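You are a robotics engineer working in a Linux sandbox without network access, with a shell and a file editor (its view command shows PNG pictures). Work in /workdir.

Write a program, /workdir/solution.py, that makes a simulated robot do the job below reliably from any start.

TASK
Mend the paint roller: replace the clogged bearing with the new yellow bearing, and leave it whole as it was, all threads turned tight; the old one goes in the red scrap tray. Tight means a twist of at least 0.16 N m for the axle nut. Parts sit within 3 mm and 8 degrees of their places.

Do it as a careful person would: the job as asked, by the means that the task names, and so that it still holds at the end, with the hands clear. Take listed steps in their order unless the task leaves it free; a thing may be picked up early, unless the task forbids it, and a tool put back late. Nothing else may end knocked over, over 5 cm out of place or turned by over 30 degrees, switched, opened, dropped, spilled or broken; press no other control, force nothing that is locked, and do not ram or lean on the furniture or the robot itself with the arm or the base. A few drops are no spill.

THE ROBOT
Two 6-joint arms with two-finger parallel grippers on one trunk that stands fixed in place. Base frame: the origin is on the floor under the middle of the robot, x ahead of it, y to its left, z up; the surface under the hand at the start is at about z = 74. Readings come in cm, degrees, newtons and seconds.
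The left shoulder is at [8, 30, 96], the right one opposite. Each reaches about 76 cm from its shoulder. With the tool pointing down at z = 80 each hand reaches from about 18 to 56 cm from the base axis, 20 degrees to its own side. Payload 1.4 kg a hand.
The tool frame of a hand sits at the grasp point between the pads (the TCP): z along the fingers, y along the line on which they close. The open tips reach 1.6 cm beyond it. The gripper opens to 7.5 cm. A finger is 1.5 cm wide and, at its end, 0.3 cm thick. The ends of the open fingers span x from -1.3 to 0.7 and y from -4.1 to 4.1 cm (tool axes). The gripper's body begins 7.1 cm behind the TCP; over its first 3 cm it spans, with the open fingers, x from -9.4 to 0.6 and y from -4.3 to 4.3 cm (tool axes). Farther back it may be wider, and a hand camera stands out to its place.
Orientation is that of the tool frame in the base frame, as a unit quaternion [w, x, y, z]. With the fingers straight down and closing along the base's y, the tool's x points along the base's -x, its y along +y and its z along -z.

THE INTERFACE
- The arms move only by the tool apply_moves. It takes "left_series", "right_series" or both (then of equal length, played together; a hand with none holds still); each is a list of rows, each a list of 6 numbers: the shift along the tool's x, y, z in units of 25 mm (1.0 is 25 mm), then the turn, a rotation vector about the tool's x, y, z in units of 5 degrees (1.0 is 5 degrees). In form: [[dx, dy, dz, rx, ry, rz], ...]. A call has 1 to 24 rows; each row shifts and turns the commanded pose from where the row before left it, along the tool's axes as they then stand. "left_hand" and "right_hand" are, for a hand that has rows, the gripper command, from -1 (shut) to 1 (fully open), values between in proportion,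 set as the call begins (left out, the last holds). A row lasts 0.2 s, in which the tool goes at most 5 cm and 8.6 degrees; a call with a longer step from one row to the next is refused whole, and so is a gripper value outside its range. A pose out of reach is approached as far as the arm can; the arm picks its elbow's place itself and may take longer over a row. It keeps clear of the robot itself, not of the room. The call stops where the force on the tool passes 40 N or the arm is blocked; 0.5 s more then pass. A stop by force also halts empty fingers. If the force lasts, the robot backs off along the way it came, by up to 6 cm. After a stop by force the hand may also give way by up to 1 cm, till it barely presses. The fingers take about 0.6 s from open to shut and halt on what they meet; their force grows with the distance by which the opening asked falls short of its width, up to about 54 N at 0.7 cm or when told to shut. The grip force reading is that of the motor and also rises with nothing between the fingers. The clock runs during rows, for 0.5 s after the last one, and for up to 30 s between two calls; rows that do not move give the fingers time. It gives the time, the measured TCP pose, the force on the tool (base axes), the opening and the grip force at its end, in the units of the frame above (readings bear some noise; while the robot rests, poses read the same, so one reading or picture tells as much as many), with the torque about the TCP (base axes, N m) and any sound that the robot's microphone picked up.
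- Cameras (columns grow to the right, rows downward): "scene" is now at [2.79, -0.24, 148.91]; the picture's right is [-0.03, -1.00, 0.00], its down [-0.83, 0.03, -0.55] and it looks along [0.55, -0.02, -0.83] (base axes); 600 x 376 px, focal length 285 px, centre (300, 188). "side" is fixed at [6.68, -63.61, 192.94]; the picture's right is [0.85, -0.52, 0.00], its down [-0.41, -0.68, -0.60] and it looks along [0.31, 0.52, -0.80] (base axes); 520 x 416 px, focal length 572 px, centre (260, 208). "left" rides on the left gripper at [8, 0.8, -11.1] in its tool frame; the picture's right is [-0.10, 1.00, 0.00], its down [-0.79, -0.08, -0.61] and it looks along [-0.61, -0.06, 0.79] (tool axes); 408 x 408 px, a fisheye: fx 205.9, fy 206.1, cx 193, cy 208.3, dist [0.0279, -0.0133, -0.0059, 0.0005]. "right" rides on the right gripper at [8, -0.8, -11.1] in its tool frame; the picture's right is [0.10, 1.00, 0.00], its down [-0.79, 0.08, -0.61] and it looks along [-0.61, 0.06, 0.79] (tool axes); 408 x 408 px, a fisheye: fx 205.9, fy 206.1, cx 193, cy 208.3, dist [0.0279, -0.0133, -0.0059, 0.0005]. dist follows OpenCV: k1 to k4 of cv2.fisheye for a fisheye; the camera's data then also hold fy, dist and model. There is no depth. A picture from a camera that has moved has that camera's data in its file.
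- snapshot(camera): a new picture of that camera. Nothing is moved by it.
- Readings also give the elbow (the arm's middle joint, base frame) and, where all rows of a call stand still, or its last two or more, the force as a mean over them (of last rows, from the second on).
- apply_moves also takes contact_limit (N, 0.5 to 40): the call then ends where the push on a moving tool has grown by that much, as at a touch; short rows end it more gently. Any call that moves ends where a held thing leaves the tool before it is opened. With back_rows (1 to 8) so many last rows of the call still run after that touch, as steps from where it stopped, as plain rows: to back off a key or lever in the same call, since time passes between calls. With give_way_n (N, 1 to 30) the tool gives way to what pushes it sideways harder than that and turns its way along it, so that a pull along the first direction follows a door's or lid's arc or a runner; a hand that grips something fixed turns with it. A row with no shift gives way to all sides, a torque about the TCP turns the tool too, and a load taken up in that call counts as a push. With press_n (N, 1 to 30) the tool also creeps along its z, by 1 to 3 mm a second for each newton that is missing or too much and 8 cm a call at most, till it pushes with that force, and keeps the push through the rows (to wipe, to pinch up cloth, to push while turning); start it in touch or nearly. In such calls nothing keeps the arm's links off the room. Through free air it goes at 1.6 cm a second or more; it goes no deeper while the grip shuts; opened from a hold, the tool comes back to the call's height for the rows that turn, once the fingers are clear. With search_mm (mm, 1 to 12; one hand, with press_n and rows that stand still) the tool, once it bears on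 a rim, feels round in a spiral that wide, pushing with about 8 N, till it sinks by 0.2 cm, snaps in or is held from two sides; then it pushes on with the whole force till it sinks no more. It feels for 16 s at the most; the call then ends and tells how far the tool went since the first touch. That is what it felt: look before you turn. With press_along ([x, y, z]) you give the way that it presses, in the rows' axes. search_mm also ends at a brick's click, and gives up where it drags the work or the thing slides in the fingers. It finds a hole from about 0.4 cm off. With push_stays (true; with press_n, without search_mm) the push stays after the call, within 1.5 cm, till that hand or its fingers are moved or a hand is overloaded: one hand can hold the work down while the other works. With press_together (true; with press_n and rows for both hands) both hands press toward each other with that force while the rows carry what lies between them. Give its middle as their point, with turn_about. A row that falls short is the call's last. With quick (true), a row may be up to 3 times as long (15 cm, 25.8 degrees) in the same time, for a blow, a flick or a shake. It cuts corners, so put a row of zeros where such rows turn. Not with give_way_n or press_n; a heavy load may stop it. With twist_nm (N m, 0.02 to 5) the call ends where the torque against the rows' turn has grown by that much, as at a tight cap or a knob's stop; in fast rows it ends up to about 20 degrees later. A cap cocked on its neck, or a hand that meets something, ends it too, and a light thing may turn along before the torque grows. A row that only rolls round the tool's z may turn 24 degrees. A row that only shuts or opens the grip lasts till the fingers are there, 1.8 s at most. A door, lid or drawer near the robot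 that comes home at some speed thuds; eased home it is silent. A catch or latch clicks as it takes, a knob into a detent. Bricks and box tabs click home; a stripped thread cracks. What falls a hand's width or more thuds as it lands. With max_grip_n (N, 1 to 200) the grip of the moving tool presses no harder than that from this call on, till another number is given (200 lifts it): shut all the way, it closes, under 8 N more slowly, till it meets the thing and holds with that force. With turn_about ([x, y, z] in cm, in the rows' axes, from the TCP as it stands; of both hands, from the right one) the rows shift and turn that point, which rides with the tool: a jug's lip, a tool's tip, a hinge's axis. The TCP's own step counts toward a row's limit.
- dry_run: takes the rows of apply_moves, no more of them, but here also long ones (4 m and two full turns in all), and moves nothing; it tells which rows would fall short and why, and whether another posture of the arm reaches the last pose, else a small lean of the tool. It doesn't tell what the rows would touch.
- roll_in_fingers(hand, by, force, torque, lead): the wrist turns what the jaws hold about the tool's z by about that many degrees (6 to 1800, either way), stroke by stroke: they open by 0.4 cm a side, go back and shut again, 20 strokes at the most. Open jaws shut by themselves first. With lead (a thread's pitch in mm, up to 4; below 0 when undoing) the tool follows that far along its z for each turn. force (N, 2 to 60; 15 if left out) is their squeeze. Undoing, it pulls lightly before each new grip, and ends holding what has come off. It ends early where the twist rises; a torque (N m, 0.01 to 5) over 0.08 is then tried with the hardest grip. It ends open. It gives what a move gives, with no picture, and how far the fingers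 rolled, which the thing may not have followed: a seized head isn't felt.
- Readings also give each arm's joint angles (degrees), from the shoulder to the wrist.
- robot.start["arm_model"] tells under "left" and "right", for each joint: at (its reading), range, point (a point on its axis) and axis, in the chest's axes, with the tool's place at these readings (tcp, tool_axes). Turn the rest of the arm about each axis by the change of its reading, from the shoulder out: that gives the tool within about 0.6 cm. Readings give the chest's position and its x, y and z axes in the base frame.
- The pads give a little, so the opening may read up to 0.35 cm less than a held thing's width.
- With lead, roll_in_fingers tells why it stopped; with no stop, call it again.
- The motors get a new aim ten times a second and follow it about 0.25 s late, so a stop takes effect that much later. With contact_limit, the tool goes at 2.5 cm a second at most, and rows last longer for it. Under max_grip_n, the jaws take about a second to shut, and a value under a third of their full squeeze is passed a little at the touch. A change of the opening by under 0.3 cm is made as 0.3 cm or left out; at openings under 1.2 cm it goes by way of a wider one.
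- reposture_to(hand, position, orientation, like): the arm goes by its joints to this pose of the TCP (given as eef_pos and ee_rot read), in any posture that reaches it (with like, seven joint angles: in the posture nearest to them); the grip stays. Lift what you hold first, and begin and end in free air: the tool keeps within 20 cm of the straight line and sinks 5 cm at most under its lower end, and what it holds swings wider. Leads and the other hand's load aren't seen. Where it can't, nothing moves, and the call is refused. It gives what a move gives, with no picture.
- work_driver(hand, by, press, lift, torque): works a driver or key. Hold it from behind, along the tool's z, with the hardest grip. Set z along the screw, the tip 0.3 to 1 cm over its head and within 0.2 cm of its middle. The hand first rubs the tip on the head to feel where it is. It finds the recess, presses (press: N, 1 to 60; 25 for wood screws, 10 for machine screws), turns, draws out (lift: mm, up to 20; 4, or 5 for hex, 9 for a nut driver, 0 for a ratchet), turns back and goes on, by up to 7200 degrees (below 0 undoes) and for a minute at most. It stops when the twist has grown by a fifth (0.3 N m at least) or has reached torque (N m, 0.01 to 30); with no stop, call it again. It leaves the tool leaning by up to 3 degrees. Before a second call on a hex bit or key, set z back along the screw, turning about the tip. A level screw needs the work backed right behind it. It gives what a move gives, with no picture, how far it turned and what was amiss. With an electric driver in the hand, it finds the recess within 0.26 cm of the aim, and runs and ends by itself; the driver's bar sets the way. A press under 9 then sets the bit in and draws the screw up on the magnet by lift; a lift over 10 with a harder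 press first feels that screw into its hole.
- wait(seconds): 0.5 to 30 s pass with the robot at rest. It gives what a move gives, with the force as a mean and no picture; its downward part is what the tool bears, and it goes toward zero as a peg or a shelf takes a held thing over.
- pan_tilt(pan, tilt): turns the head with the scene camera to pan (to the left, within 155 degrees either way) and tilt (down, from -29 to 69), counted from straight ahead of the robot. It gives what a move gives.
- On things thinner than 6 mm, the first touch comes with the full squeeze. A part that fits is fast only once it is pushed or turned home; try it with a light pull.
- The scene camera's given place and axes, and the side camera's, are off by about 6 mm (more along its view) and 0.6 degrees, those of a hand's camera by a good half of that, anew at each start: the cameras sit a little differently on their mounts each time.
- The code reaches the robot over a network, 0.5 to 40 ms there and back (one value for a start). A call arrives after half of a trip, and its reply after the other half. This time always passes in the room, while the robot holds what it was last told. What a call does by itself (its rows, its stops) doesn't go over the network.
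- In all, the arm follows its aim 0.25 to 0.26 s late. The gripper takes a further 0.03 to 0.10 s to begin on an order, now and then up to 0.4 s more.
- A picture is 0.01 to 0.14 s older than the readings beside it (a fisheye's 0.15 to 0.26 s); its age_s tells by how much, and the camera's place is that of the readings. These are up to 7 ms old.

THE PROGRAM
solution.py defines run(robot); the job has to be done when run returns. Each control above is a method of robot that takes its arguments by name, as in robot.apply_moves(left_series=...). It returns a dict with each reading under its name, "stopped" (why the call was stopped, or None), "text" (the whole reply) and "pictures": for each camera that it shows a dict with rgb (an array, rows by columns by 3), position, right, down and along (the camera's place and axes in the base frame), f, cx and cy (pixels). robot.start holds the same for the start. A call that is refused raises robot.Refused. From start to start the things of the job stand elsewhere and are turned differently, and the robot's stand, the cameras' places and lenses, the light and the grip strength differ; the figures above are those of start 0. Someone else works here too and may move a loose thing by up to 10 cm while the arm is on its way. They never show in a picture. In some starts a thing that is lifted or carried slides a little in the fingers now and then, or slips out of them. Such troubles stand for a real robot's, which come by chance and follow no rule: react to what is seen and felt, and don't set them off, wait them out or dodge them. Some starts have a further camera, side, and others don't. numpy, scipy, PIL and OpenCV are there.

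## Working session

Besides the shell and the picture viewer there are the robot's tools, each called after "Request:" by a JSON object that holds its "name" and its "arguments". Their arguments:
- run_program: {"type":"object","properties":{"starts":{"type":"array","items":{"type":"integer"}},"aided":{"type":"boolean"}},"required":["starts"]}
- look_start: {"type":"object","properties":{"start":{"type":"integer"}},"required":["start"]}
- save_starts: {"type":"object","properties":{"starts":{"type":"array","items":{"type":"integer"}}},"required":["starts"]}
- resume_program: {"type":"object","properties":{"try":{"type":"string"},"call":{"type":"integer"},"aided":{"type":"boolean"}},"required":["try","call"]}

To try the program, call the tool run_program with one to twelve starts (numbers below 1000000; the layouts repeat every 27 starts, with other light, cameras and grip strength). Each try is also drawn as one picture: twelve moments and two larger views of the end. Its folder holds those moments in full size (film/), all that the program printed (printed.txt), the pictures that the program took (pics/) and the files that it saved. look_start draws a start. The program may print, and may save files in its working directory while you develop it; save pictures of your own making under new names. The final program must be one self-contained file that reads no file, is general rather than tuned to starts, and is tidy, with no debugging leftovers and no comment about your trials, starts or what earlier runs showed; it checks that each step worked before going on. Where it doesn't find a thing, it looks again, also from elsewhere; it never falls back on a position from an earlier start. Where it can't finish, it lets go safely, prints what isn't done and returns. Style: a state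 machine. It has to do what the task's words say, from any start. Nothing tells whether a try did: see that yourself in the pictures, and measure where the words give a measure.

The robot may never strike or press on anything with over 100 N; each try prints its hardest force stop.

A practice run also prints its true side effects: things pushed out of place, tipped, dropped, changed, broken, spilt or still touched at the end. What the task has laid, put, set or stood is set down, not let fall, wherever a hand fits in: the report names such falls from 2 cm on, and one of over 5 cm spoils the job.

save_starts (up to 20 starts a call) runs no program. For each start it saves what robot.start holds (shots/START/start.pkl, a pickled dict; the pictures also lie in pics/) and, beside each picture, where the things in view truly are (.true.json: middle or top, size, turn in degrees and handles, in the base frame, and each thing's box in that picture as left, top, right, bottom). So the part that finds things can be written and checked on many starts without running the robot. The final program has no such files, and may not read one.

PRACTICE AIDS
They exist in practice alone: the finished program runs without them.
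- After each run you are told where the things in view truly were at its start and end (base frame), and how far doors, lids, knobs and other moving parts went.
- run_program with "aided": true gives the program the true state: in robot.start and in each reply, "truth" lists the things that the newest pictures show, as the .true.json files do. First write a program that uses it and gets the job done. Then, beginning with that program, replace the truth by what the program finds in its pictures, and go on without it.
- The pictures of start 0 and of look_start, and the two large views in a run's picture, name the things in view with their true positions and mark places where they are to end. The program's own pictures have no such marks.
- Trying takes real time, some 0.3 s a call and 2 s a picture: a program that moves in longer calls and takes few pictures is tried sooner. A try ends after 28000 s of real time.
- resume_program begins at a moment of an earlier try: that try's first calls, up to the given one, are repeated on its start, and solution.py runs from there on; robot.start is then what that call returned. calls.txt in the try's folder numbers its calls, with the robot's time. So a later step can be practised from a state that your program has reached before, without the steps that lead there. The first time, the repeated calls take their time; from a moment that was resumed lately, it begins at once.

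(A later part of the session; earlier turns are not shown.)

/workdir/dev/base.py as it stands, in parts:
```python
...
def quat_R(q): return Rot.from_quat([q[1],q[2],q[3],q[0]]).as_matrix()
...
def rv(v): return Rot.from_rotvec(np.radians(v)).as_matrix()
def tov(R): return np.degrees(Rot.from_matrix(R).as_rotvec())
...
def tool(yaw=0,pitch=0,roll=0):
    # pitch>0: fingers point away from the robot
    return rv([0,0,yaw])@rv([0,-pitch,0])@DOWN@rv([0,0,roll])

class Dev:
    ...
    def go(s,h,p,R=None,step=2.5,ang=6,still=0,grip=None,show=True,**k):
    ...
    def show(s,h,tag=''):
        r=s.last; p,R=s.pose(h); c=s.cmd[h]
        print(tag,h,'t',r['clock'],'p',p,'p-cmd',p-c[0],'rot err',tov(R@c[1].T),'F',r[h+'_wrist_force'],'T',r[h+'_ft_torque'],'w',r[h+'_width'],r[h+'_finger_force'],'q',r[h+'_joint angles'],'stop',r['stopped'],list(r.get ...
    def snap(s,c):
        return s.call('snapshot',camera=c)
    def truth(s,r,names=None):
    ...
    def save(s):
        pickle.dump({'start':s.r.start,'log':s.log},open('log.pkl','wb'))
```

View /workdir/tmp/m.png

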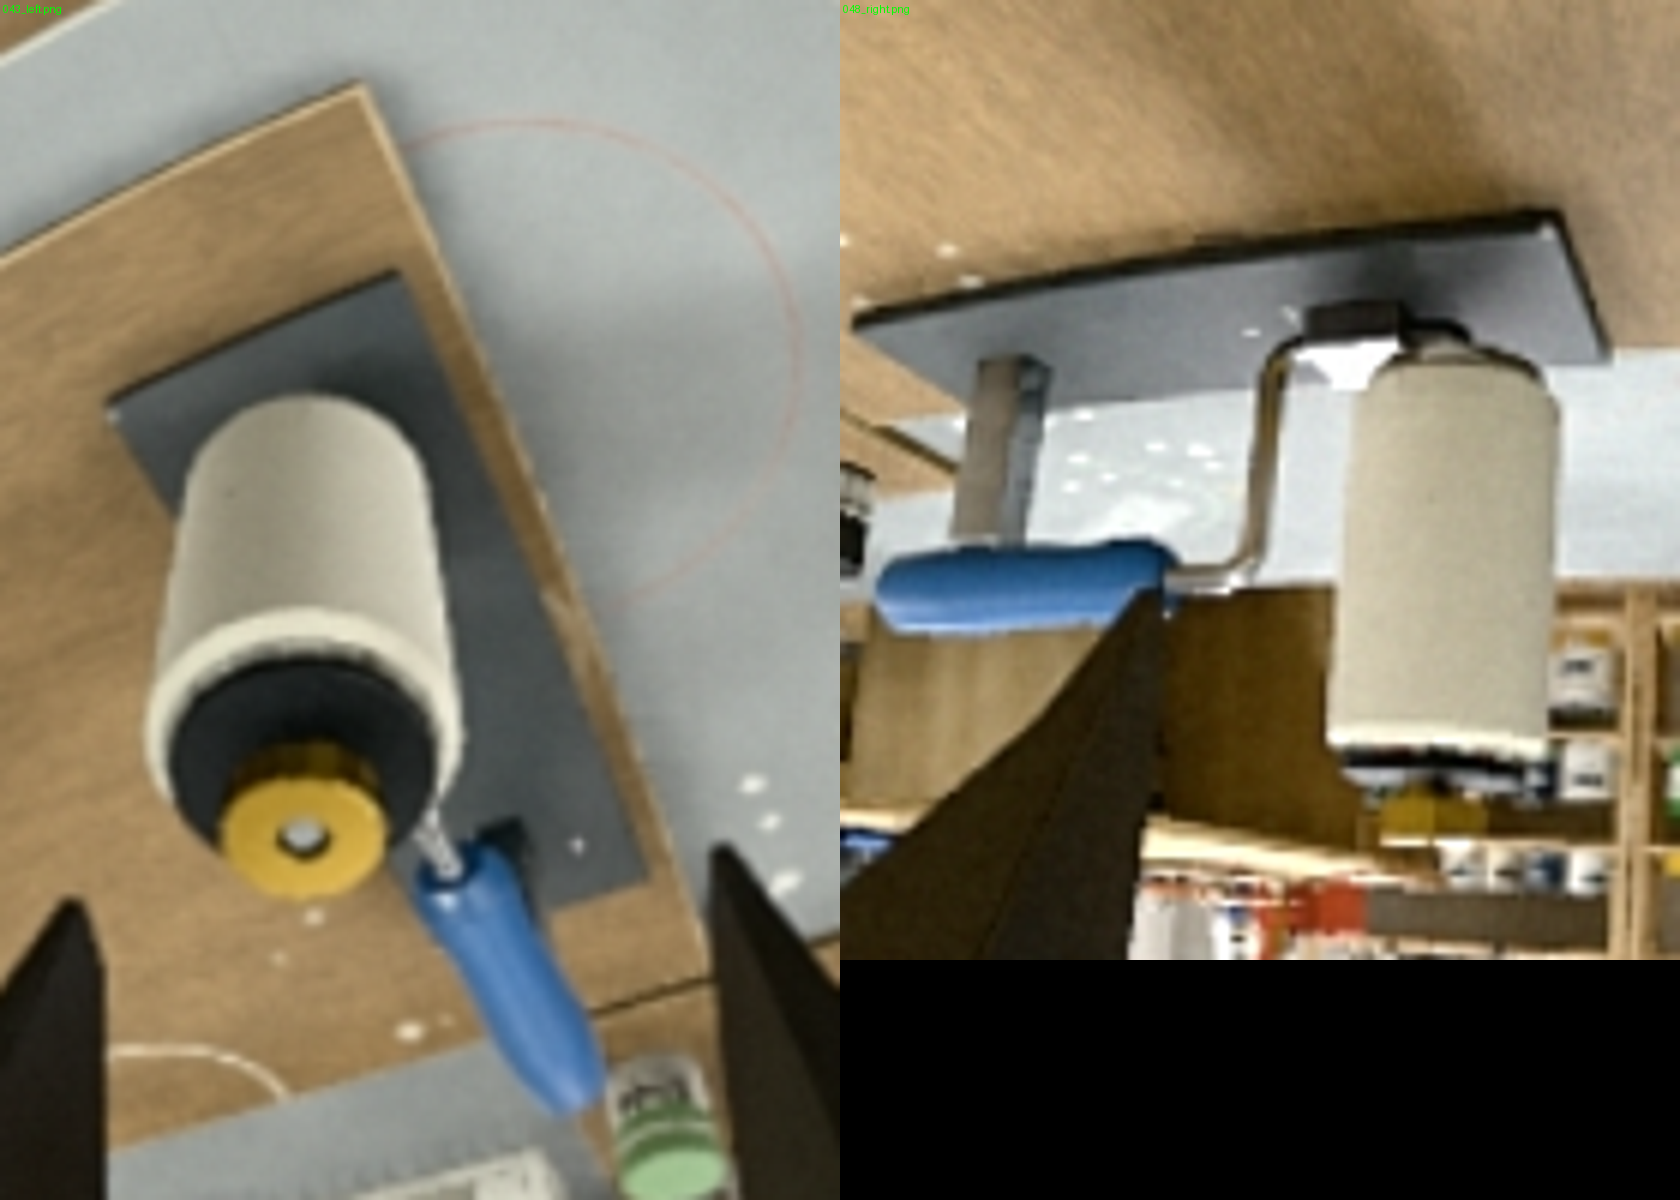

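```bash
cd /workdir; cat > dev/kin.py <<'E'
JN=[0,1,3,4,5,6]
class Kin:
    def __init__(s,start,h):
        m=start['arm_model'][h]; c=np.array(start['chest position']); A=np.array(start['chest axes']).T
        s.at=np.array(m['at'])[JN]; s.lim=np.array(m['range'])[JN]
        s.pt=(np.array(m['point'])[JN])@A.T+c; s.ax=np.array(m['axis'])[JN]@A.T
        s.ax/=np.linalg.norm(s.ax,axis=1)[:,None]
        s.p=A@m['tcp']+c; s.R=Rot.from_matrix(A@np.array(m['tool_axes']).T).as_matrix()
    def fk(s,q,jac=False):
        R=np.eye(3); t=np.zeros(3); ax=[];pt=[]
        for i in range(6):
            ax.append(R@s.ax[i]); pt.append(R@s.pt[i]+t)
            Ri=rv(s.ax[i]*(q[i]-s.at[i]))
            t=t+R@(s.pt[i]-Ri@s.pt[i]); R=R@Ri
        p=R@s.p+t; R=R@s.R
        if not jac: return p,R
        ax=np.array(ax); pt=np.array(pt)
        return p,R,np.vstack([np.radians(np.cross(ax,p-pt)).T,ax.T])
    def ik(s,p,R,q0=None):
        q=np.array(s.at if q0 is None else q0,float)
        for it in range(60):
            a,B,J=s.fk(q,True); e=np.r_[p-a,tov(R@B.T)]
            if np.abs(e).max()<1e-3: break
            dq=np.linalg.solve(J.T@J+1e-4*np.eye(6),J.T@e)
            q+=dq*min(1,15/np.abs(dq).max())
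        return q,np.abs(e).max()<1e-2
    def margin(s,q): return min((q-s.lim[:,0]).min(),(s.lim[:,1]-q).min())
def joints(r,h): return np.array(r[h+'_joint angles'])[JN]
E
cat > tmp/t.py <<'E'
exec(open('dev/base.py').read()); exec(open('dev/kin.py').read())
L=pickle.load(open('runs/003_start3/log.pkl','rb'))
for h in ('left','right'):
    K=Kin(L['start'],h)
    for n,k,c,r in L['log'][-9:]:
        if 'left_eef_pos' in r:
            p,R=K.fk(joints(r,h)); print(h,p-r[h+'_eef_pos'],tov(R@quat_R(r[h+'_ee_rot']).T))
K=Kin(L['start'],'left')
print(K.pt,K.ax)
for rad in (32,37,42,44,46.7):
  for z in (78,84,91,95,100):
    out=[]
    for roll in (0,45,90):
        ok=[]
        for pitch in range(-40,65,5):
            R=rv([0,-pitch,0])@tool(0,0,roll)
            q,o=K.ik(np.array([6+rad,30,z]),R)
            if o and K.margin(q)>2 and q[2]>25: ok.append(pitch)
        out.append((ok[0],ok[-1]) if ok else None)
    print(rad,z,out)
print(K.ik(np.array([6+46.7,30,85]),tool()))
E
python3 tmp/t.py
```

```text
left [0.03 0.03 0.03] [ 0.01 -0.16 -0.01]
left [-0.    0.01  0.02] [-0.08 -0.01  0.09]
left [-0.01  0.02  0.01] [-0.08 -0.01  0.09]
left [-0.04 -0.04  0.01] [-0.08 -0.01 -0.01]
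right [-0.04  0.04 -0.02] [ 0.09  0.12 -0.  ]
right [0.02 0.01 0.  ] [-0.14 -0.02 -0.08]
right [0.01 0.01 0.02] [-0.05 -0.04 -0.03]
right [0.02 0.01 0.05] [-0.04 -0.03  0.05]
[[  6.    30.01  91.91]
 [  8.    30.02  96.  ]
 [ 19.78  30.11 119.63]
 [ 44.02  30.28 112.67]
 [ 48.05  30.31 105.31]
 [ 44.14  30.24 101.74]] [[ 0.    0.   -1.  ]
 [-0.01  1.    0.  ]
 [-0.01  1.    0.  ]
 [-0.01  1.    0.  ]
 [ 1.    0.01  0.01]
 [-0.01  0.01  1.  ]]
32 78 [(-30, 60), (-35, 60), (-35, 55)]
32 84 [(-25, 60), (-25, 60), (-30, 60)]
32 91 [(-15, 60), (-15, 60), (-20, 60)]
32 95 [(-10, 60), (-10, 60), (-10, 60)]
32 100 [(0, 60), (0, 60), (0, 60)]
37 78 [(-25, 60), (-25, 60), (-30, 60)]
37 84 [(-20, 60), (-20, 60), (-20, 60)]
37 91 [(-10, 60), (-10, 60), (-15, 60)]
37 95 [(-5, 60), (-5, 60), (-5, 60)]
37 100 [(5, 60), (5, 60), (0, 60)]
42 78 [(-15, 60), (-15, 60), (-20, 60)]
42 84 [(-10, 60), (-10, 60), (-15, 60)]
42 91 [(0, 60), (-5, 60), (-5, 60)]
42 95 [(5, 60), (0, 60), (0, 60)]
42 100 [(10, 60), (10, 60), (5, 60)]
44 78 [(-10, 60), (-10, 60), (-15, 60)]
44 84 [(-5, 60), (-5, 60), (-10, 60)]
44 91 [(0, 60), (0, 60), (-5, 60)]
44 95 [(5, 60), (5, 60), (0, 60)]
44 100 [(15, 60), (10, 60), (10, 60)]
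46.7 78 [(0, 60), (-5, 60), (-10, 60)]
46.7 84 [(0, 60), (0, 60), (-5, 60)]
46.7 91 [(5, 60), (5, 60), (0, 60)]
46.7 95 [(10, 60), (10, 60), (5, 60)]
46.7 100 [(20, 60), (15, 60), (10, 60)]
(array([ 0.01, 65.07, 34.37, 80.56, 90.  ,  0.01]), np.True_)
```

```bash
cd /workdir; cat > dev/e2.py <<'E'
def run(robot):
    d=Dev(robot); rng=np.random.default_rng(int(abs(robot.start['left_eef_pos'][1])*100))
    try:
        T={t['name']:t for t in robot.start['truth']}
        ax=np.array(T['axle nut']['centre'])
        h='left'; K=Kin(robot.start,h)
        p,R=d.cmd[h]
        d.go(h,p+[-3,0,6],R,show=False)
        n=0; low=False
        while n<44:
            if n<26: p=ax+rng.uniform([-8,-8,5],[2,6,10])
            else: p=ax+rng.uniform([-12,-22,-10],[-4,-12,2])
            yaw=np.degrees(np.arctan2(p[1]-30,p[0]-6))
            R=rv([0,0,yaw])@rv([rng.uniform(-15,15),-rng.uniform(0,25),0])@tool(0,0,rng.uniform(-100,100))
            q,o=K.ik(p,R)
            if not(o and K.margin(q)>4 and q[2]>30): continue
            if n==26: d.go(h,[p[0],p[1],d.cmd[h][0][2]],show=False)
            if abs(tov(d.cmd[h][1].T@R)[2])>130: continue
            r=d.go(h,p,R,still=2,show=False)
            if r['stopped']: d.show(h); break
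            d.snap(h); n+=1
            if n%4==0:
                d.go(h,p+rng.uniform(-.7,.7,3),R,still=2,show=False); d.snap(h)
    finally:
        d.save()
E
cat dev/base.py dev/kin.py dev/e2.py > solution.py
```

```text
(no output)
```

Request:
{"name": "run_program", "arguments": {"starts": [3,10], "aided": true}}

```text
start 3: the program ran to its end; ended at 158 s after 112 calls; force stops 0; side effects: none; picture: runs/004_start3/film.png
truly, at the start (base frame, cm): new yellow bearing middle [44.4, -0.1, 75.7], turned 132.0 degrees; short roller sleeve middle [48.0, 18.0, 83.3], turned -90.0 degrees; black end bearing middle [48.0, 18.0, 88.3], turned -90.0 degrees; axle nut middle [48.0, 18.0, 89.7], turned -90.0 degrees; clogged bearing middle [48.0, 18.0, 78.7], turned -90.0 degrees; roller scrap top [56.0, -33.5, 75.3], turned -90.0 degrees; red scrap tray middle [56.0, -33.5, 76.0], turned -90.0 degrees; clamped roller frame middle [55.7, 18.0, 82.6], turned -90.0 degrees; roller work board middle [57.0, -8.0, 74.4], turned -90.0 degrees; wax pot middle [79.7, 27.0, 77.1], turned -90.0 degrees; green touch-up pot middle [79.7, 19.0, 77.5], turned -90.0 degrees
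truly, at the end (base frame, cm): new yellow bearing middle [44.4, -0.1, 75.7], turned 132.0 degrees; short roller sleeve middle [48.0, 18.0, 83.3], turned -90.0 degrees; black end bearing middle [48.0, 18.0, 88.3], turned -90.0 degrees; axle nut middle [48.0, 18.0, 89.7], turned -90.0 degrees; clogged bearing middle [48.0, 18.0, 78.7], turned -90.0 degrees; roller scrap top [56.0, -33.5, 75.3], turned -90.0 degrees; red scrap tray middle [56.0, -33.5, 76.0], turned -90.0 degrees; roller work board middle [57.0, -8.0, 74.4], turned -90.0 degrees; clamped roller frame middle [55.7, 18.0, 82.6], turned -90.0 degrees

start 10: the program ran to its end; ended at 155 s after 112 calls; force stops 0; side effects: none; picture: runs/004_start10/film.png
truly, at the start (base frame, cm): new yellow bearing middle [43.2, 0.7, 75.7], turned 127.0 degrees; short roller sleeve middle [43.0, 23.0, 83.3], turned -90.0 degrees; black end bearing middle [43.0, 23.0, 88.3], turned -90.0 degrees; axle nut middle [43.0, 23.0, 89.7], turned -90.0 degrees; clogged bearing middle [43.0, 23.0, 78.7], turned -90.0 degrees; roller scrap top [51.0, -28.5, 75.3], turned -90.0 degrees; red scrap tray middle [51.0, -28.5, 76.0], turned -90.0 degrees; clamped roller frame middle [50.7, 23.0, 82.6], turned -90.0 degrees; roller work board middle [52.0, -3.0, 74.4], turned -90.0 degrees; wax pot middle [74.7, 32.0, 77.1], turned -90.0 degrees; green touch-up pot middle [74.7, 24.0, 77.5], turned -90.0 degrees
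truly, at the end (base frame, cm): new yellow bearing middle [43.2, 0.7, 75.7], turned 127.0 degrees; short roller sleeve middle [43.0, 23.0, 83.3], turned -90.0 degrees; black end bearing middle [43.0, 23.0, 88.3], turned -90.0 degrees; axle nut middle [43.0, 23.0, 89.7], turned -90.0 degrees; clogged bearing middle [43.0, 23.0, 78.7], turned -90.0 degrees; roller scrap top [51.0, -28.5, 75.3], turned -90.0 degrees; red scrap tray middle [51.0, -28.5, 76.0], turned -90.0 degrees; roller work board middle [52.0, -3.0, 74.4], turned -90.0 degrees; clamped roller frame middle [50.7, 23.0, 82.6], turned -90.0 degrees
```

```bash
ls /workdir/runs
```

```text
003_start3
004_start10
004_start3
```

```bash
cd /workdir; cat > dev/cam.py <<'E'
import cv2
from scipy.ndimage import map_coordinates
class Cam:
    def __init__(s,pic):
        s.rgb=np.asarray(pic['rgb']); s.p=np.array(pic['position'],float)
        s.R=Rot.from_matrix(np.array([pic['right'],pic['down'],pic['along']]).T).as_matrix()
        s.f=np.array([pic['f'],pic.get('fy',pic['f'])]); s.c=np.array([pic['cx'],pic['cy']])-0.5
        s.k=pic.get('dist') if pic.get('model')=='fisheye' else None
    def pix(s,X):
        if s.k is None: return X[...,:2]/np.maximum(X[...,2:],1e-3)*s.f+s.c
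        r=np.hypot(X[...,0],X[...,1])+1e-12; t=np.minimum(np.arctan2(r,X[...,2]),1.5); t2=t*t; k=s.k
        return X[...,:2]*(t*(1+t2*(k[0]+t2*(k[1]+t2*(k[2]+t2*k[3]))))/r)[...,None]*s.f+s.c
    def proj(s,P,pose=None):
        p,R=pose or (s.p,s.R)
        return s.pix((np.asarray(P,float)-p)@R)
    def ray(s,uv):
        m=(np.asarray(uv,float)-s.c)/s.f
        if s.k is None:
            d=np.concatenate([m,np.ones_like(m[...,:1])],-1); return d/np.linalg.norm(d,axis=-1,keepdims=True)
        td=np.linalg.norm(m,axis=-1)+1e-12; t=td.copy(); k=s.k
        for _ in range(8):
            t2=t*t; t=td/(1+t2*(k[0]+t2*(k[1]+t2*(k[2]+t2*k[3]))))
        return np.concatenate([m*(np.sin(t)/td)[...,None],np.cos(t)[...,None]],-1)
def draw(cam,pts,sc=3,pose=None,img=None,col=(255,0,255),px=False):
    if img is None: img=cv2.resize(cam.rgb,None,fx=sc,fy=sc,interpolation=cv2.INTER_CUBIC)
    uv=pts if px else cam.proj(pts,pose)
    for u,v in (uv+0.5)*sc-0.5:
        if 0<=u<img.shape[1]-1 and 0<=v<img.shape[0]-1: img[int(round(v)),int(round(u))]=col
    return img
def seg(a,b,step=0.5):
    a=np.array(a,float); b=np.array(b,float); n=max(2,int(np.linalg.norm(b-a)/step))
    return a+(b-a)*((np.arange(n)+0.5)/n)[:,None]
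def boxw(x0,x1,y0,y1,z0,z1,step=.2):
    c=[(x0,y0),(x1,y0),(x1,y1),(x0,y1)]
    return np.vstack([seg((*c[i],z),(*c[(i+1)%4],z),step) for i in range(4) for z in (z0,z1)])
def circ(r,z,n=90,c=(0,0)):
    a=np.arange(n)*2*np.pi/n; return np.c_[c[0]+r*np.cos(a),c[1]+r*np.sin(a),np.full(n,z)]
def tile(ims,cols):
    h=max(i.shape[0] for i in ims); w=max(i.shape[1] for i in ims)
    W=np.zeros((h*((len(ims)+cols-1)//cols),w*min(cols,len(ims)),3),np.uint8)
    for k,i in enumerate(ims): W[(k//cols)*h:(k//cols)*h+i.shape[0],(k%cols)*w:(k%cols)*w+i.shape[1]]=i
    return W
def put(name,img): cv2.imwrite(name,np.ascontiguousarray(img[...,::-1]))
E
cat > tmp/t.py <<'E'
for f in ('base','kin','cam'): exec(open(f'dev/{f}.py').read())
L=pickle.load(open('runs/004_start3/log.pkl','rb'))
O=np.array([48,18,74.9])
M=np.vstack([boxw(-8,26,-57,5,-.9,0),boxw(-3.55,18.95,-4,4,0,.5),circ(2.35,14),circ(1.35,15.5),circ(2.7,3.5)])+O
ims=[]
S=[r for n,k,c,r in L['log'] if n=='snapshot']
for r in S[::5][:9]:
    c=Cam(r['pictures']['left']); ims.append(draw(c,M,1.5))
put('tmp/m.png',tile(ims,3))
# gripper mask from per-pixel spread
A=np.array([r['pictures']['left']['rgb'] for r in S]).astype(float)
put('tmp/m2.png',cv2.resize(np.clip(A.mean(0)*2,0,255).astype(np.uint8),None,fx=3,fy=3,interpolation=cv2.INTER_CUBIC))
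E
python3 tmp/t.py
```

```text
(no output)
```

View /workdir/tmp/m.png

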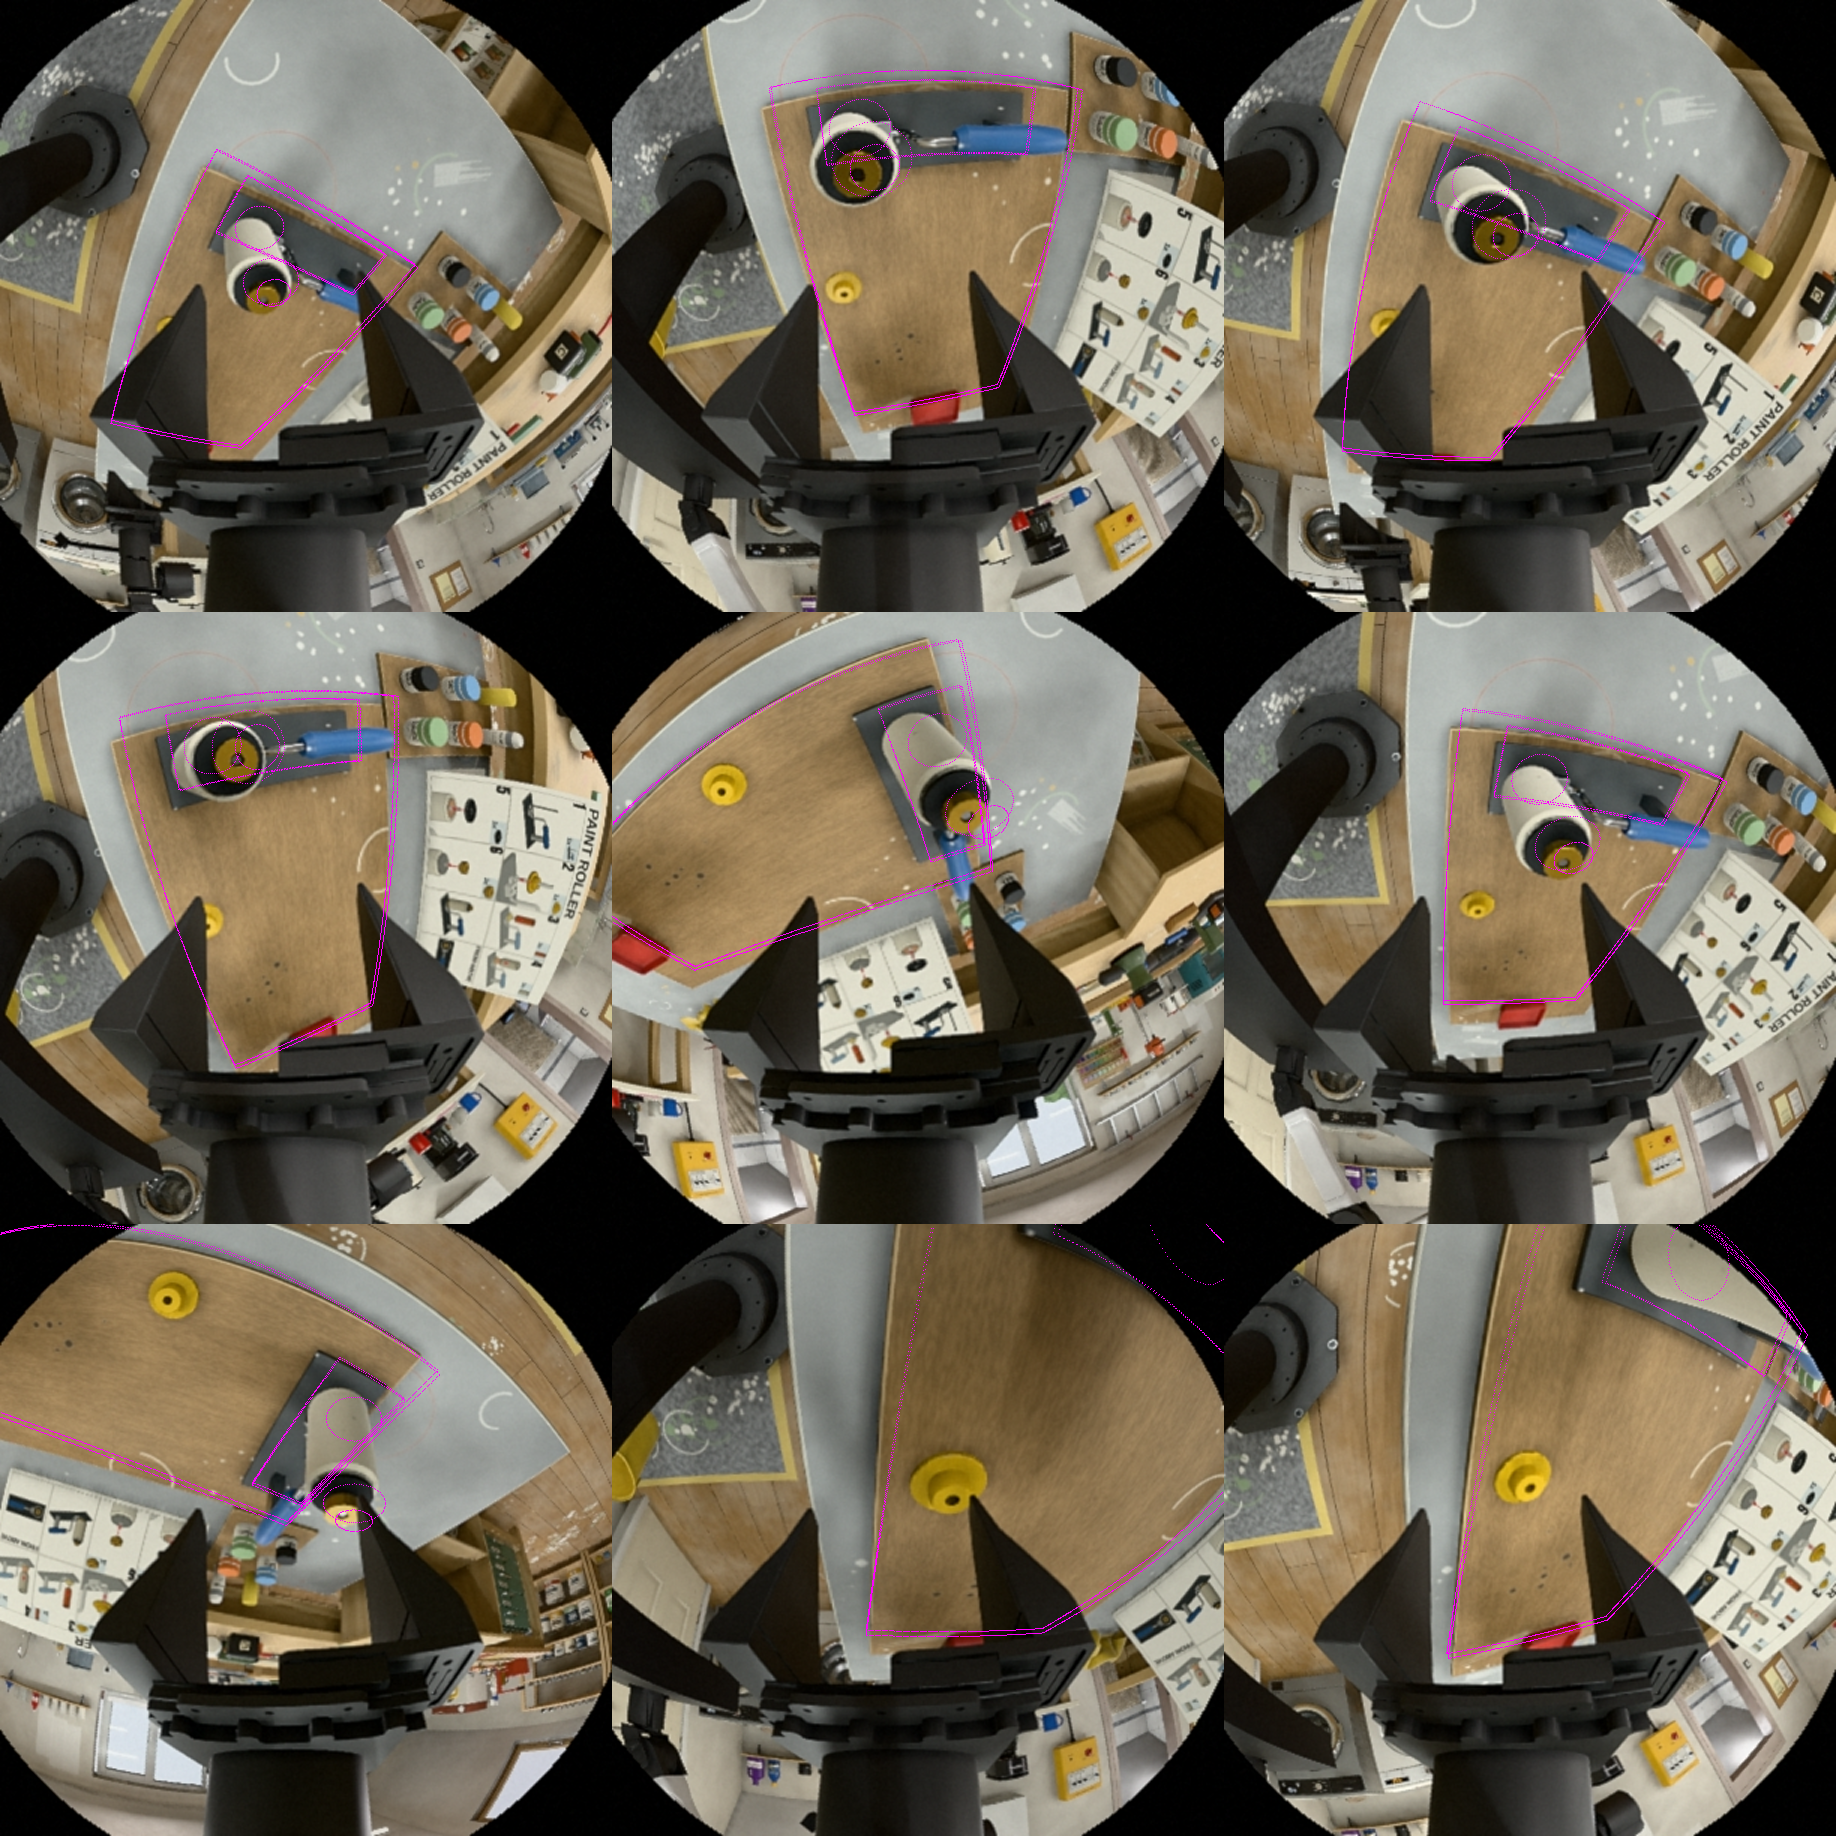

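View /workdir/tmp/m2.png

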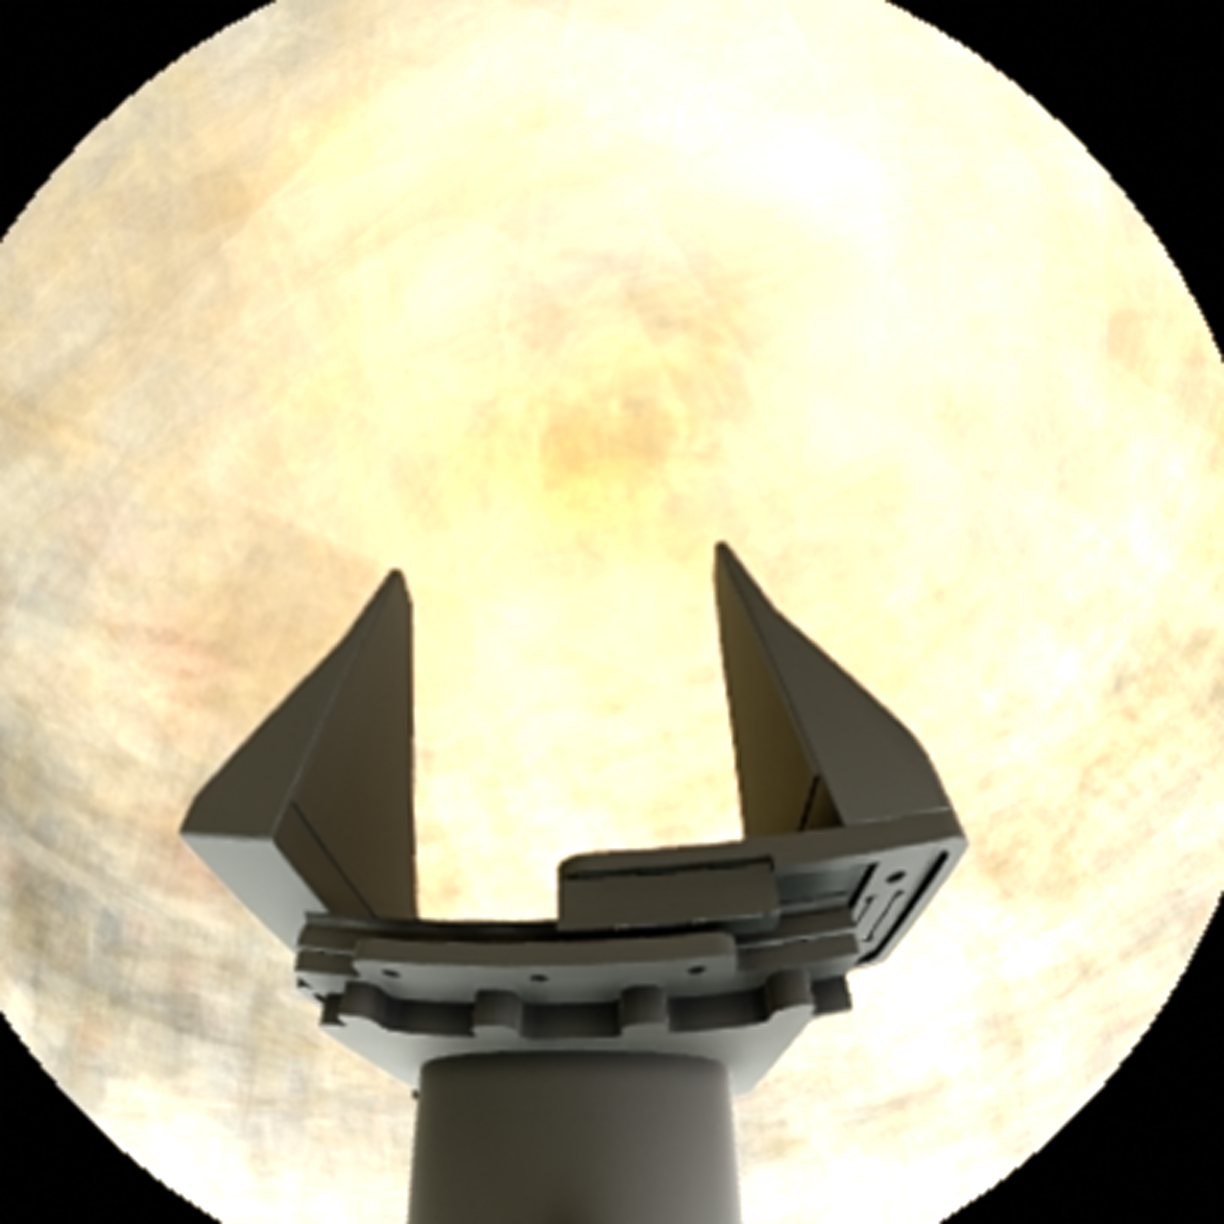

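```bash
cd /workdir; cat > dev/fit0.py <<'E'
from scipy.optimize import least_squares
G=dict(px0=-3.55,px1=18.95,pw=4.,ph=.5,bn=-.5,bf=0.,pn=0.)
def rect_edges(x0,x1,y0,y1,znear,zfar,eye,step):
    P=[];N=[]
    for a,b,n in (((x0,y0),(x1,y0),(0,-1)),((x1,y0),(x1,y1),(1,0)),((x1,y1),(x0,y1),(0,1)),((x0,y1),(x0,y0),(-1,0))):
        z=znear if np.dot(eye[:2]-np.array(a),n)>0 else zfar
        s=seg((*a,z),(*b,z),step)[1:-1]; P.append(s); N.append(np.tile([*n,0.],(len(s),1)))
    return np.vstack(P),np.vstack(N)
def hidden(P,eye,a,b,r):
    a=np.array(a,float); b=np.array(b,float)
    pts=a+(b-a)*np.linspace(0,1,12)[:,None]
    d=P-eye; L=np.linalg.norm(d,axis=1); d=d/L[:,None]
    w=pts-eye; t=np.clip(d@w.T,0,L[:,None])
    return ((w*w).sum(1)[None]-2*t*(d@w.T)+t*t).min(1)<r*r
def model(eye,G=G):
    P1,N1=rect_edges(-8,26,-57,5,G['bn'],G['bf'],eye,.7)
    P2,N2=rect_edges(G['px0'],G['px1'],-G['pw'],G['pw'],G['pn'],G['ph'],eye,.4)
    P=np.vstack([P1,P2]); N=np.vstack([N1,N2]); S=np.r_[np.ones(len(P1)),-np.ones(len(P2))]
    return P,N,S
def visible(cam,P,pose,mask):
    uv=cam.proj(P,pose); eye=pose[0]
    i=np.clip(np.round(uv).astype(int),0,407)
    return mask[i[:,1],i[:,0]]&~hidden(P,eye,(0,0,4.5),(0,0,13),3.2)&~hidden(P,eye,(7,0,9),(19,0,9),1.8)
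def normals(cam,P,N,pose):
    uv=cam.proj(P,pose); T=np.cross(N,[0,0,1.]); t=cam.proj(P+.01*T,pose)-uv; o=cam.proj(P+.01*N,pose)-uv
    n=np.c_[t[:,1],-t[:,0]]; n/=np.linalg.norm(n,axis=1)[:,None]+1e-12
    return uv,n*np.sign((n*o).sum(1))[:,None]
def moved(pose,x): return pose[0]+x[:3],rv(x[3:])@pose[1]
def jac(cam,P,pose):
    uv=cam.proj(P,pose)
    return np.stack([(cam.proj(P,moved(pose,e*.01))-uv)/.01 for e in np.eye(6)],-1)
def samp(img,uv): return map_coordinates(img,[uv[...,1],uv[...,0]],order=1,mode='nearest')
def find(F,uv,n,S,L):
    t=np.arange(-L-1,L+1.01,.25); tg=np.c_[-n[:,1],n[:,0]]
    pr=sum(samp(F,uv[:,None]+n[:,None]*t[None,:,None]+tg[:,None]*k) for k in (-1,0,1))/3
    g=(pr[:,:-6]-pr[:,6:])*S[:,None]; t=t[3:-3]
    k=np.clip(g.argmax(1),1,len(t)-2); i=np.arange(len(k)); a,b,c=g[i,k-1],g[i,k],g[i,k+1]
    ok=(b>=a)&(b>=c)&(b>12)
    return t[k]+.25*np.clip(.5*(a-c)/np.minimum(a-2*b+c,-1e-6),-1,1),ok
def locate(cam,pose,mask,coarse=True,G=G):
    rgb=cam.rgb.astype(np.float32); F=cv2.GaussianBlur(rgb[...,0]-rgb[...,2],(0,0),.7)
    if coarse:
        W=cv2.GaussianBlur(np.clip((rgb[...,0]-rgb[...,2])/(rgb.sum(2)+30),0.03,0.15),(0,0),1.2)
        P,N,S=model(pose[0],G); v=visible(cam,P,pose,mask); P,N,S=P[v][::2],N[v][::2],S[v][::2]
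        uv,n=normals(cam,P,N,pose); J=jac(cam,P,pose)[...,3:]
        g=np.arange(-8,8.1,.8); H=np.stack(np.meshgrid(g,g,g),-1).reshape(-1,3); H=H[np.linalg.norm(H,axis=1)<8.5]
        U=uv[None]+np.einsum('pij,hj->hpi',J,H)
        def at(U):
            i=np.clip(np.round(U).astype(int),0,407); return W[i[...,1],i[...,0]]
        sc=((at(U-3*n)-at(U+3*n))*S).sum(1)
        pose=moved(pose,np.r_[0,0,0,H[sc.argmax()]])
    for L,c in ((7,3),(5,2),(4,1),(3,.6),(2,.4),(2,.3)):
        P,N,S=model(pose[0],G); v=visible(cam,P,pose,mask); ids=np.nonzero(v)[0]; P,N,S=P[v],N[v],S[v]
        uv,n=normals(cam,P,N,pose); e,ok=find(F,uv,n,S,L)
        A=np.einsum('pi,pij->pj',n,jac(cam,P,pose))[ok]; b=e[ok]; x=np.zeros(6)
        for it in range(8):
            w=1/(1+((b-A@x)/c)**2); Hs=A.T@(A*w[:,None])+np.eye(6)*.5; x=np.linalg.solve(Hs,A.T@(w*b))
        pose=moved(pose,x)
    r=b-A@x
    return pose,dict(n=len(P),inl=(abs(r)<.7).sum(),rms=np.median(abs(r))*1.48,ids=ids[ok],uv=(uv+n*e[:,None])[ok],nrm=n[ok],r=r,sd=np.sqrt(np.diag(np.linalg.inv(Hs)))*.3)
E
cat > tmp/t.py <<'E'
for f in ('base','kin','cam','fit0'): exec(open(f'dev/{f}.py').read())
out={}
for st,O in ((3,[48,18,74.9]),(10,[43,23,74.9])):
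    L=pickle.load(open(f'runs/004_start{st}/log.pkl','rb')); O=np.array(O)
    S=[(L['log'][i-1][3],r,c) for i,(n,k,c,r) in enumerate(L['log']) if n=='snapshot']
    A=np.array([r['pictures']['left']['rgb'] for _,r,_ in S]).astype(float)
    mask=cv2.erode((A.mean((0,3))>70).astype(np.uint8),np.ones((7,7)),borderValue=0)>0
    res=[]
    for rd,r,cm in S:
        c=Cam(r['pictures']['left']); t=time.time()
        pose,inf=locate(c,(c.p-O,c.R),mask)
        res.append((c,pose,inf,rd,cm))
        if st==3 and len(res)%3==0: print(inf['n'],inf['inl'],round(inf['rms'],2),pose[0]+O-c.p,tov(pose[1]@c.R.T),inf['sd'],round(time.time()-t,2))
    out[st]=(L['start'],O,mask,res)
pickle.dump(out,open('tmp/cal.pkl','wb'))
# geometry bundle
allr=[x for st in out for x in out[st][3] if x[2]['inl']>.55*x[2]['n']]
print(len(allr))
keys=list(G)
def resid(g,c,pose,inf):
    P,N,S=model(pose[0],dict(zip(keys,g))); return P
Hs=np.zeros((len(keys),)*2); bs=np.zeros(len(keys)); g0=np.array([G[k] for k in keys])
for c,pose,inf,_,_ in allr:
    P=resid(g0,c,pose,inf)[inf['ids']]; uv=c.proj(P,pose); n=inf['nrm']
    r=((inf['uv']-uv)*n).sum(1); w=1/(1+(r/.5)**2)
    A=np.einsum('pi,pij->pj',n,jac(c,P,pose))
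    B=np.stack([((c.proj(resid(g0+e*1e-3,c,pose,inf)[inf['ids']],pose)-uv)*n).sum(1)/1e-3 for e in np.eye(len(keys))],1) if True else 0
    Aw=A*w[:,None]; Pi=np.linalg.inv(A.T@Aw); Bp=B-A@Pi@Aw.T@B; rp=r-A@Pi@Aw.T@r
    Hs+=Bp.T@(Bp*w[:,None]); bs+=Bp.T@(w*rp)
print(dict(zip(keys,np.round(g0+np.linalg.solve(Hs,bs),3))),np.sqrt(np.diag(np.linalg.inv(Hs)))*.3*10)
E
sed -i 's/n=max(2,int(np.linalg.norm(b-a)\/step))/n=max(2,int(round(np.linalg.norm(b-a))\/step+.01))/' dev/cam.py; sed -i 's/px1=18.95/px1=18.6/' dev/fit0.py; python3 tmp/t.py
```

```text
225 189 0.15 [-0.28  0.41 -0.32] [ 4.45 -0.32 -2.28] [0.03 0.05 0.07 0.06 0.09 0.04] 0.04
265 244 0.1 [ 0.8  -0.72  0.6 ] [ 4.01 -0.96 -2.24] [0.08 0.03 0.05 0.05 0.11 0.02] 0.05
273 235 0.16 [-0.04  0.34 -0.55] [ 4.27 -0.56 -2.3 ] [0.03 0.03 0.05 0.04 0.06 0.02] 0.05
188 154 0.09 [-0.46  0.07 -0.69] [ 4.41  0.48 -1.55] [0.04 0.06 0.07 0.07 0.1  0.07] 0.03
300 258 0.12 [ 0.3   0.49 -0.05] [ 4.16 -0.78 -1.67] [0.03 0.03 0.06 0.05 0.07 0.02] 0.05
189 176 0.13 [-1.31 -0.61 -1.49] [ 3.71  0.16 -2.19] [0.09 0.07 0.06 0.14 0.15 0.04] 0.03
242 203 0.11 [0.11 0.49 0.09] [ 4.46 -0.7  -1.72] [0.03 0.03 0.06 0.03 0.08 0.03] 0.05
233 205 0.15 [ 0.48 -1.1   0.16] [ 4.09 -1.52 -3.24] [0.09 0.04 0.08 0.07 0.15 0.03] 0.05
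192 171 0.17 [-0.84  0.06 -0.91] [ 3.77  0.09 -2.86] [0.06 0.05 0.08 0.09 0.12 0.04] 0.04
221 213 0.14 [-0.72  0.03 -1.02] [ 4.15 -0.21 -2.42] [0.06 0.04 0.07 0.06 0.12 0.03] 0.04
212 199 0.1 [ 0.74 -0.46  0.22] [ 4.04 -2.73 -2.67] [0.02 0.05 0.06 0.06 0.07 0.03] 0.04
131 123 0.1 [ 0.84 -0.37  0.46] [ 4.22 -2.17 -2.2 ] [0.02 0.03 0.08 0.07 0.1  0.02] 0.03
301 176 0.33 [ 0.49  1.47 -0.95] [ 3.1  -2.14 -3.63] [0.01 0.05 0.04 0.05 0.05 0.03] 0.05
241 210 0.11 [ 0.03 -0.9  -0.15] [ 4.22 -3.66 -2.48] [0.07 0.03 0.08 0.05 0.14 0.03] 0.04
261 170 0.16 [ 0.16  0.77 -1.26] [ 3.04 -2.27 -3.04] [0.01 0.02 0.03 0.04 0.07 0.02] 0.04
134 125 0.14 [ 0.28 -1.12  0.79] [ 4.22 -2.63 -1.44] [0.02 0.05 0.05 0.07 0.05 0.03] 0.03
201 145 0.08 [2.97 9.85 5.89] [ 3.97  5.   -2.04] [0.07 0.21 0.14 0.06 0.19 0.03] 0.03
241 173 0.15 [0.68 0.06 0.46] [ 4.45 -1.71 -1.99] [0.01 0.03 0.05 0.04 0.06 0.03] 0.04
109
{'px0': np.float64(-3.488), 'px1': np.float64(19.018), 'pw': np.float64(3.985), 'ph': np.float64(24.633), 'bn': np.float64(23.621), 'bf': np.float64(23.884), 'pn': np.float64(24.398)} [  0.04   0.23   0.02 368.9  368.91 368.91 368.91]
```

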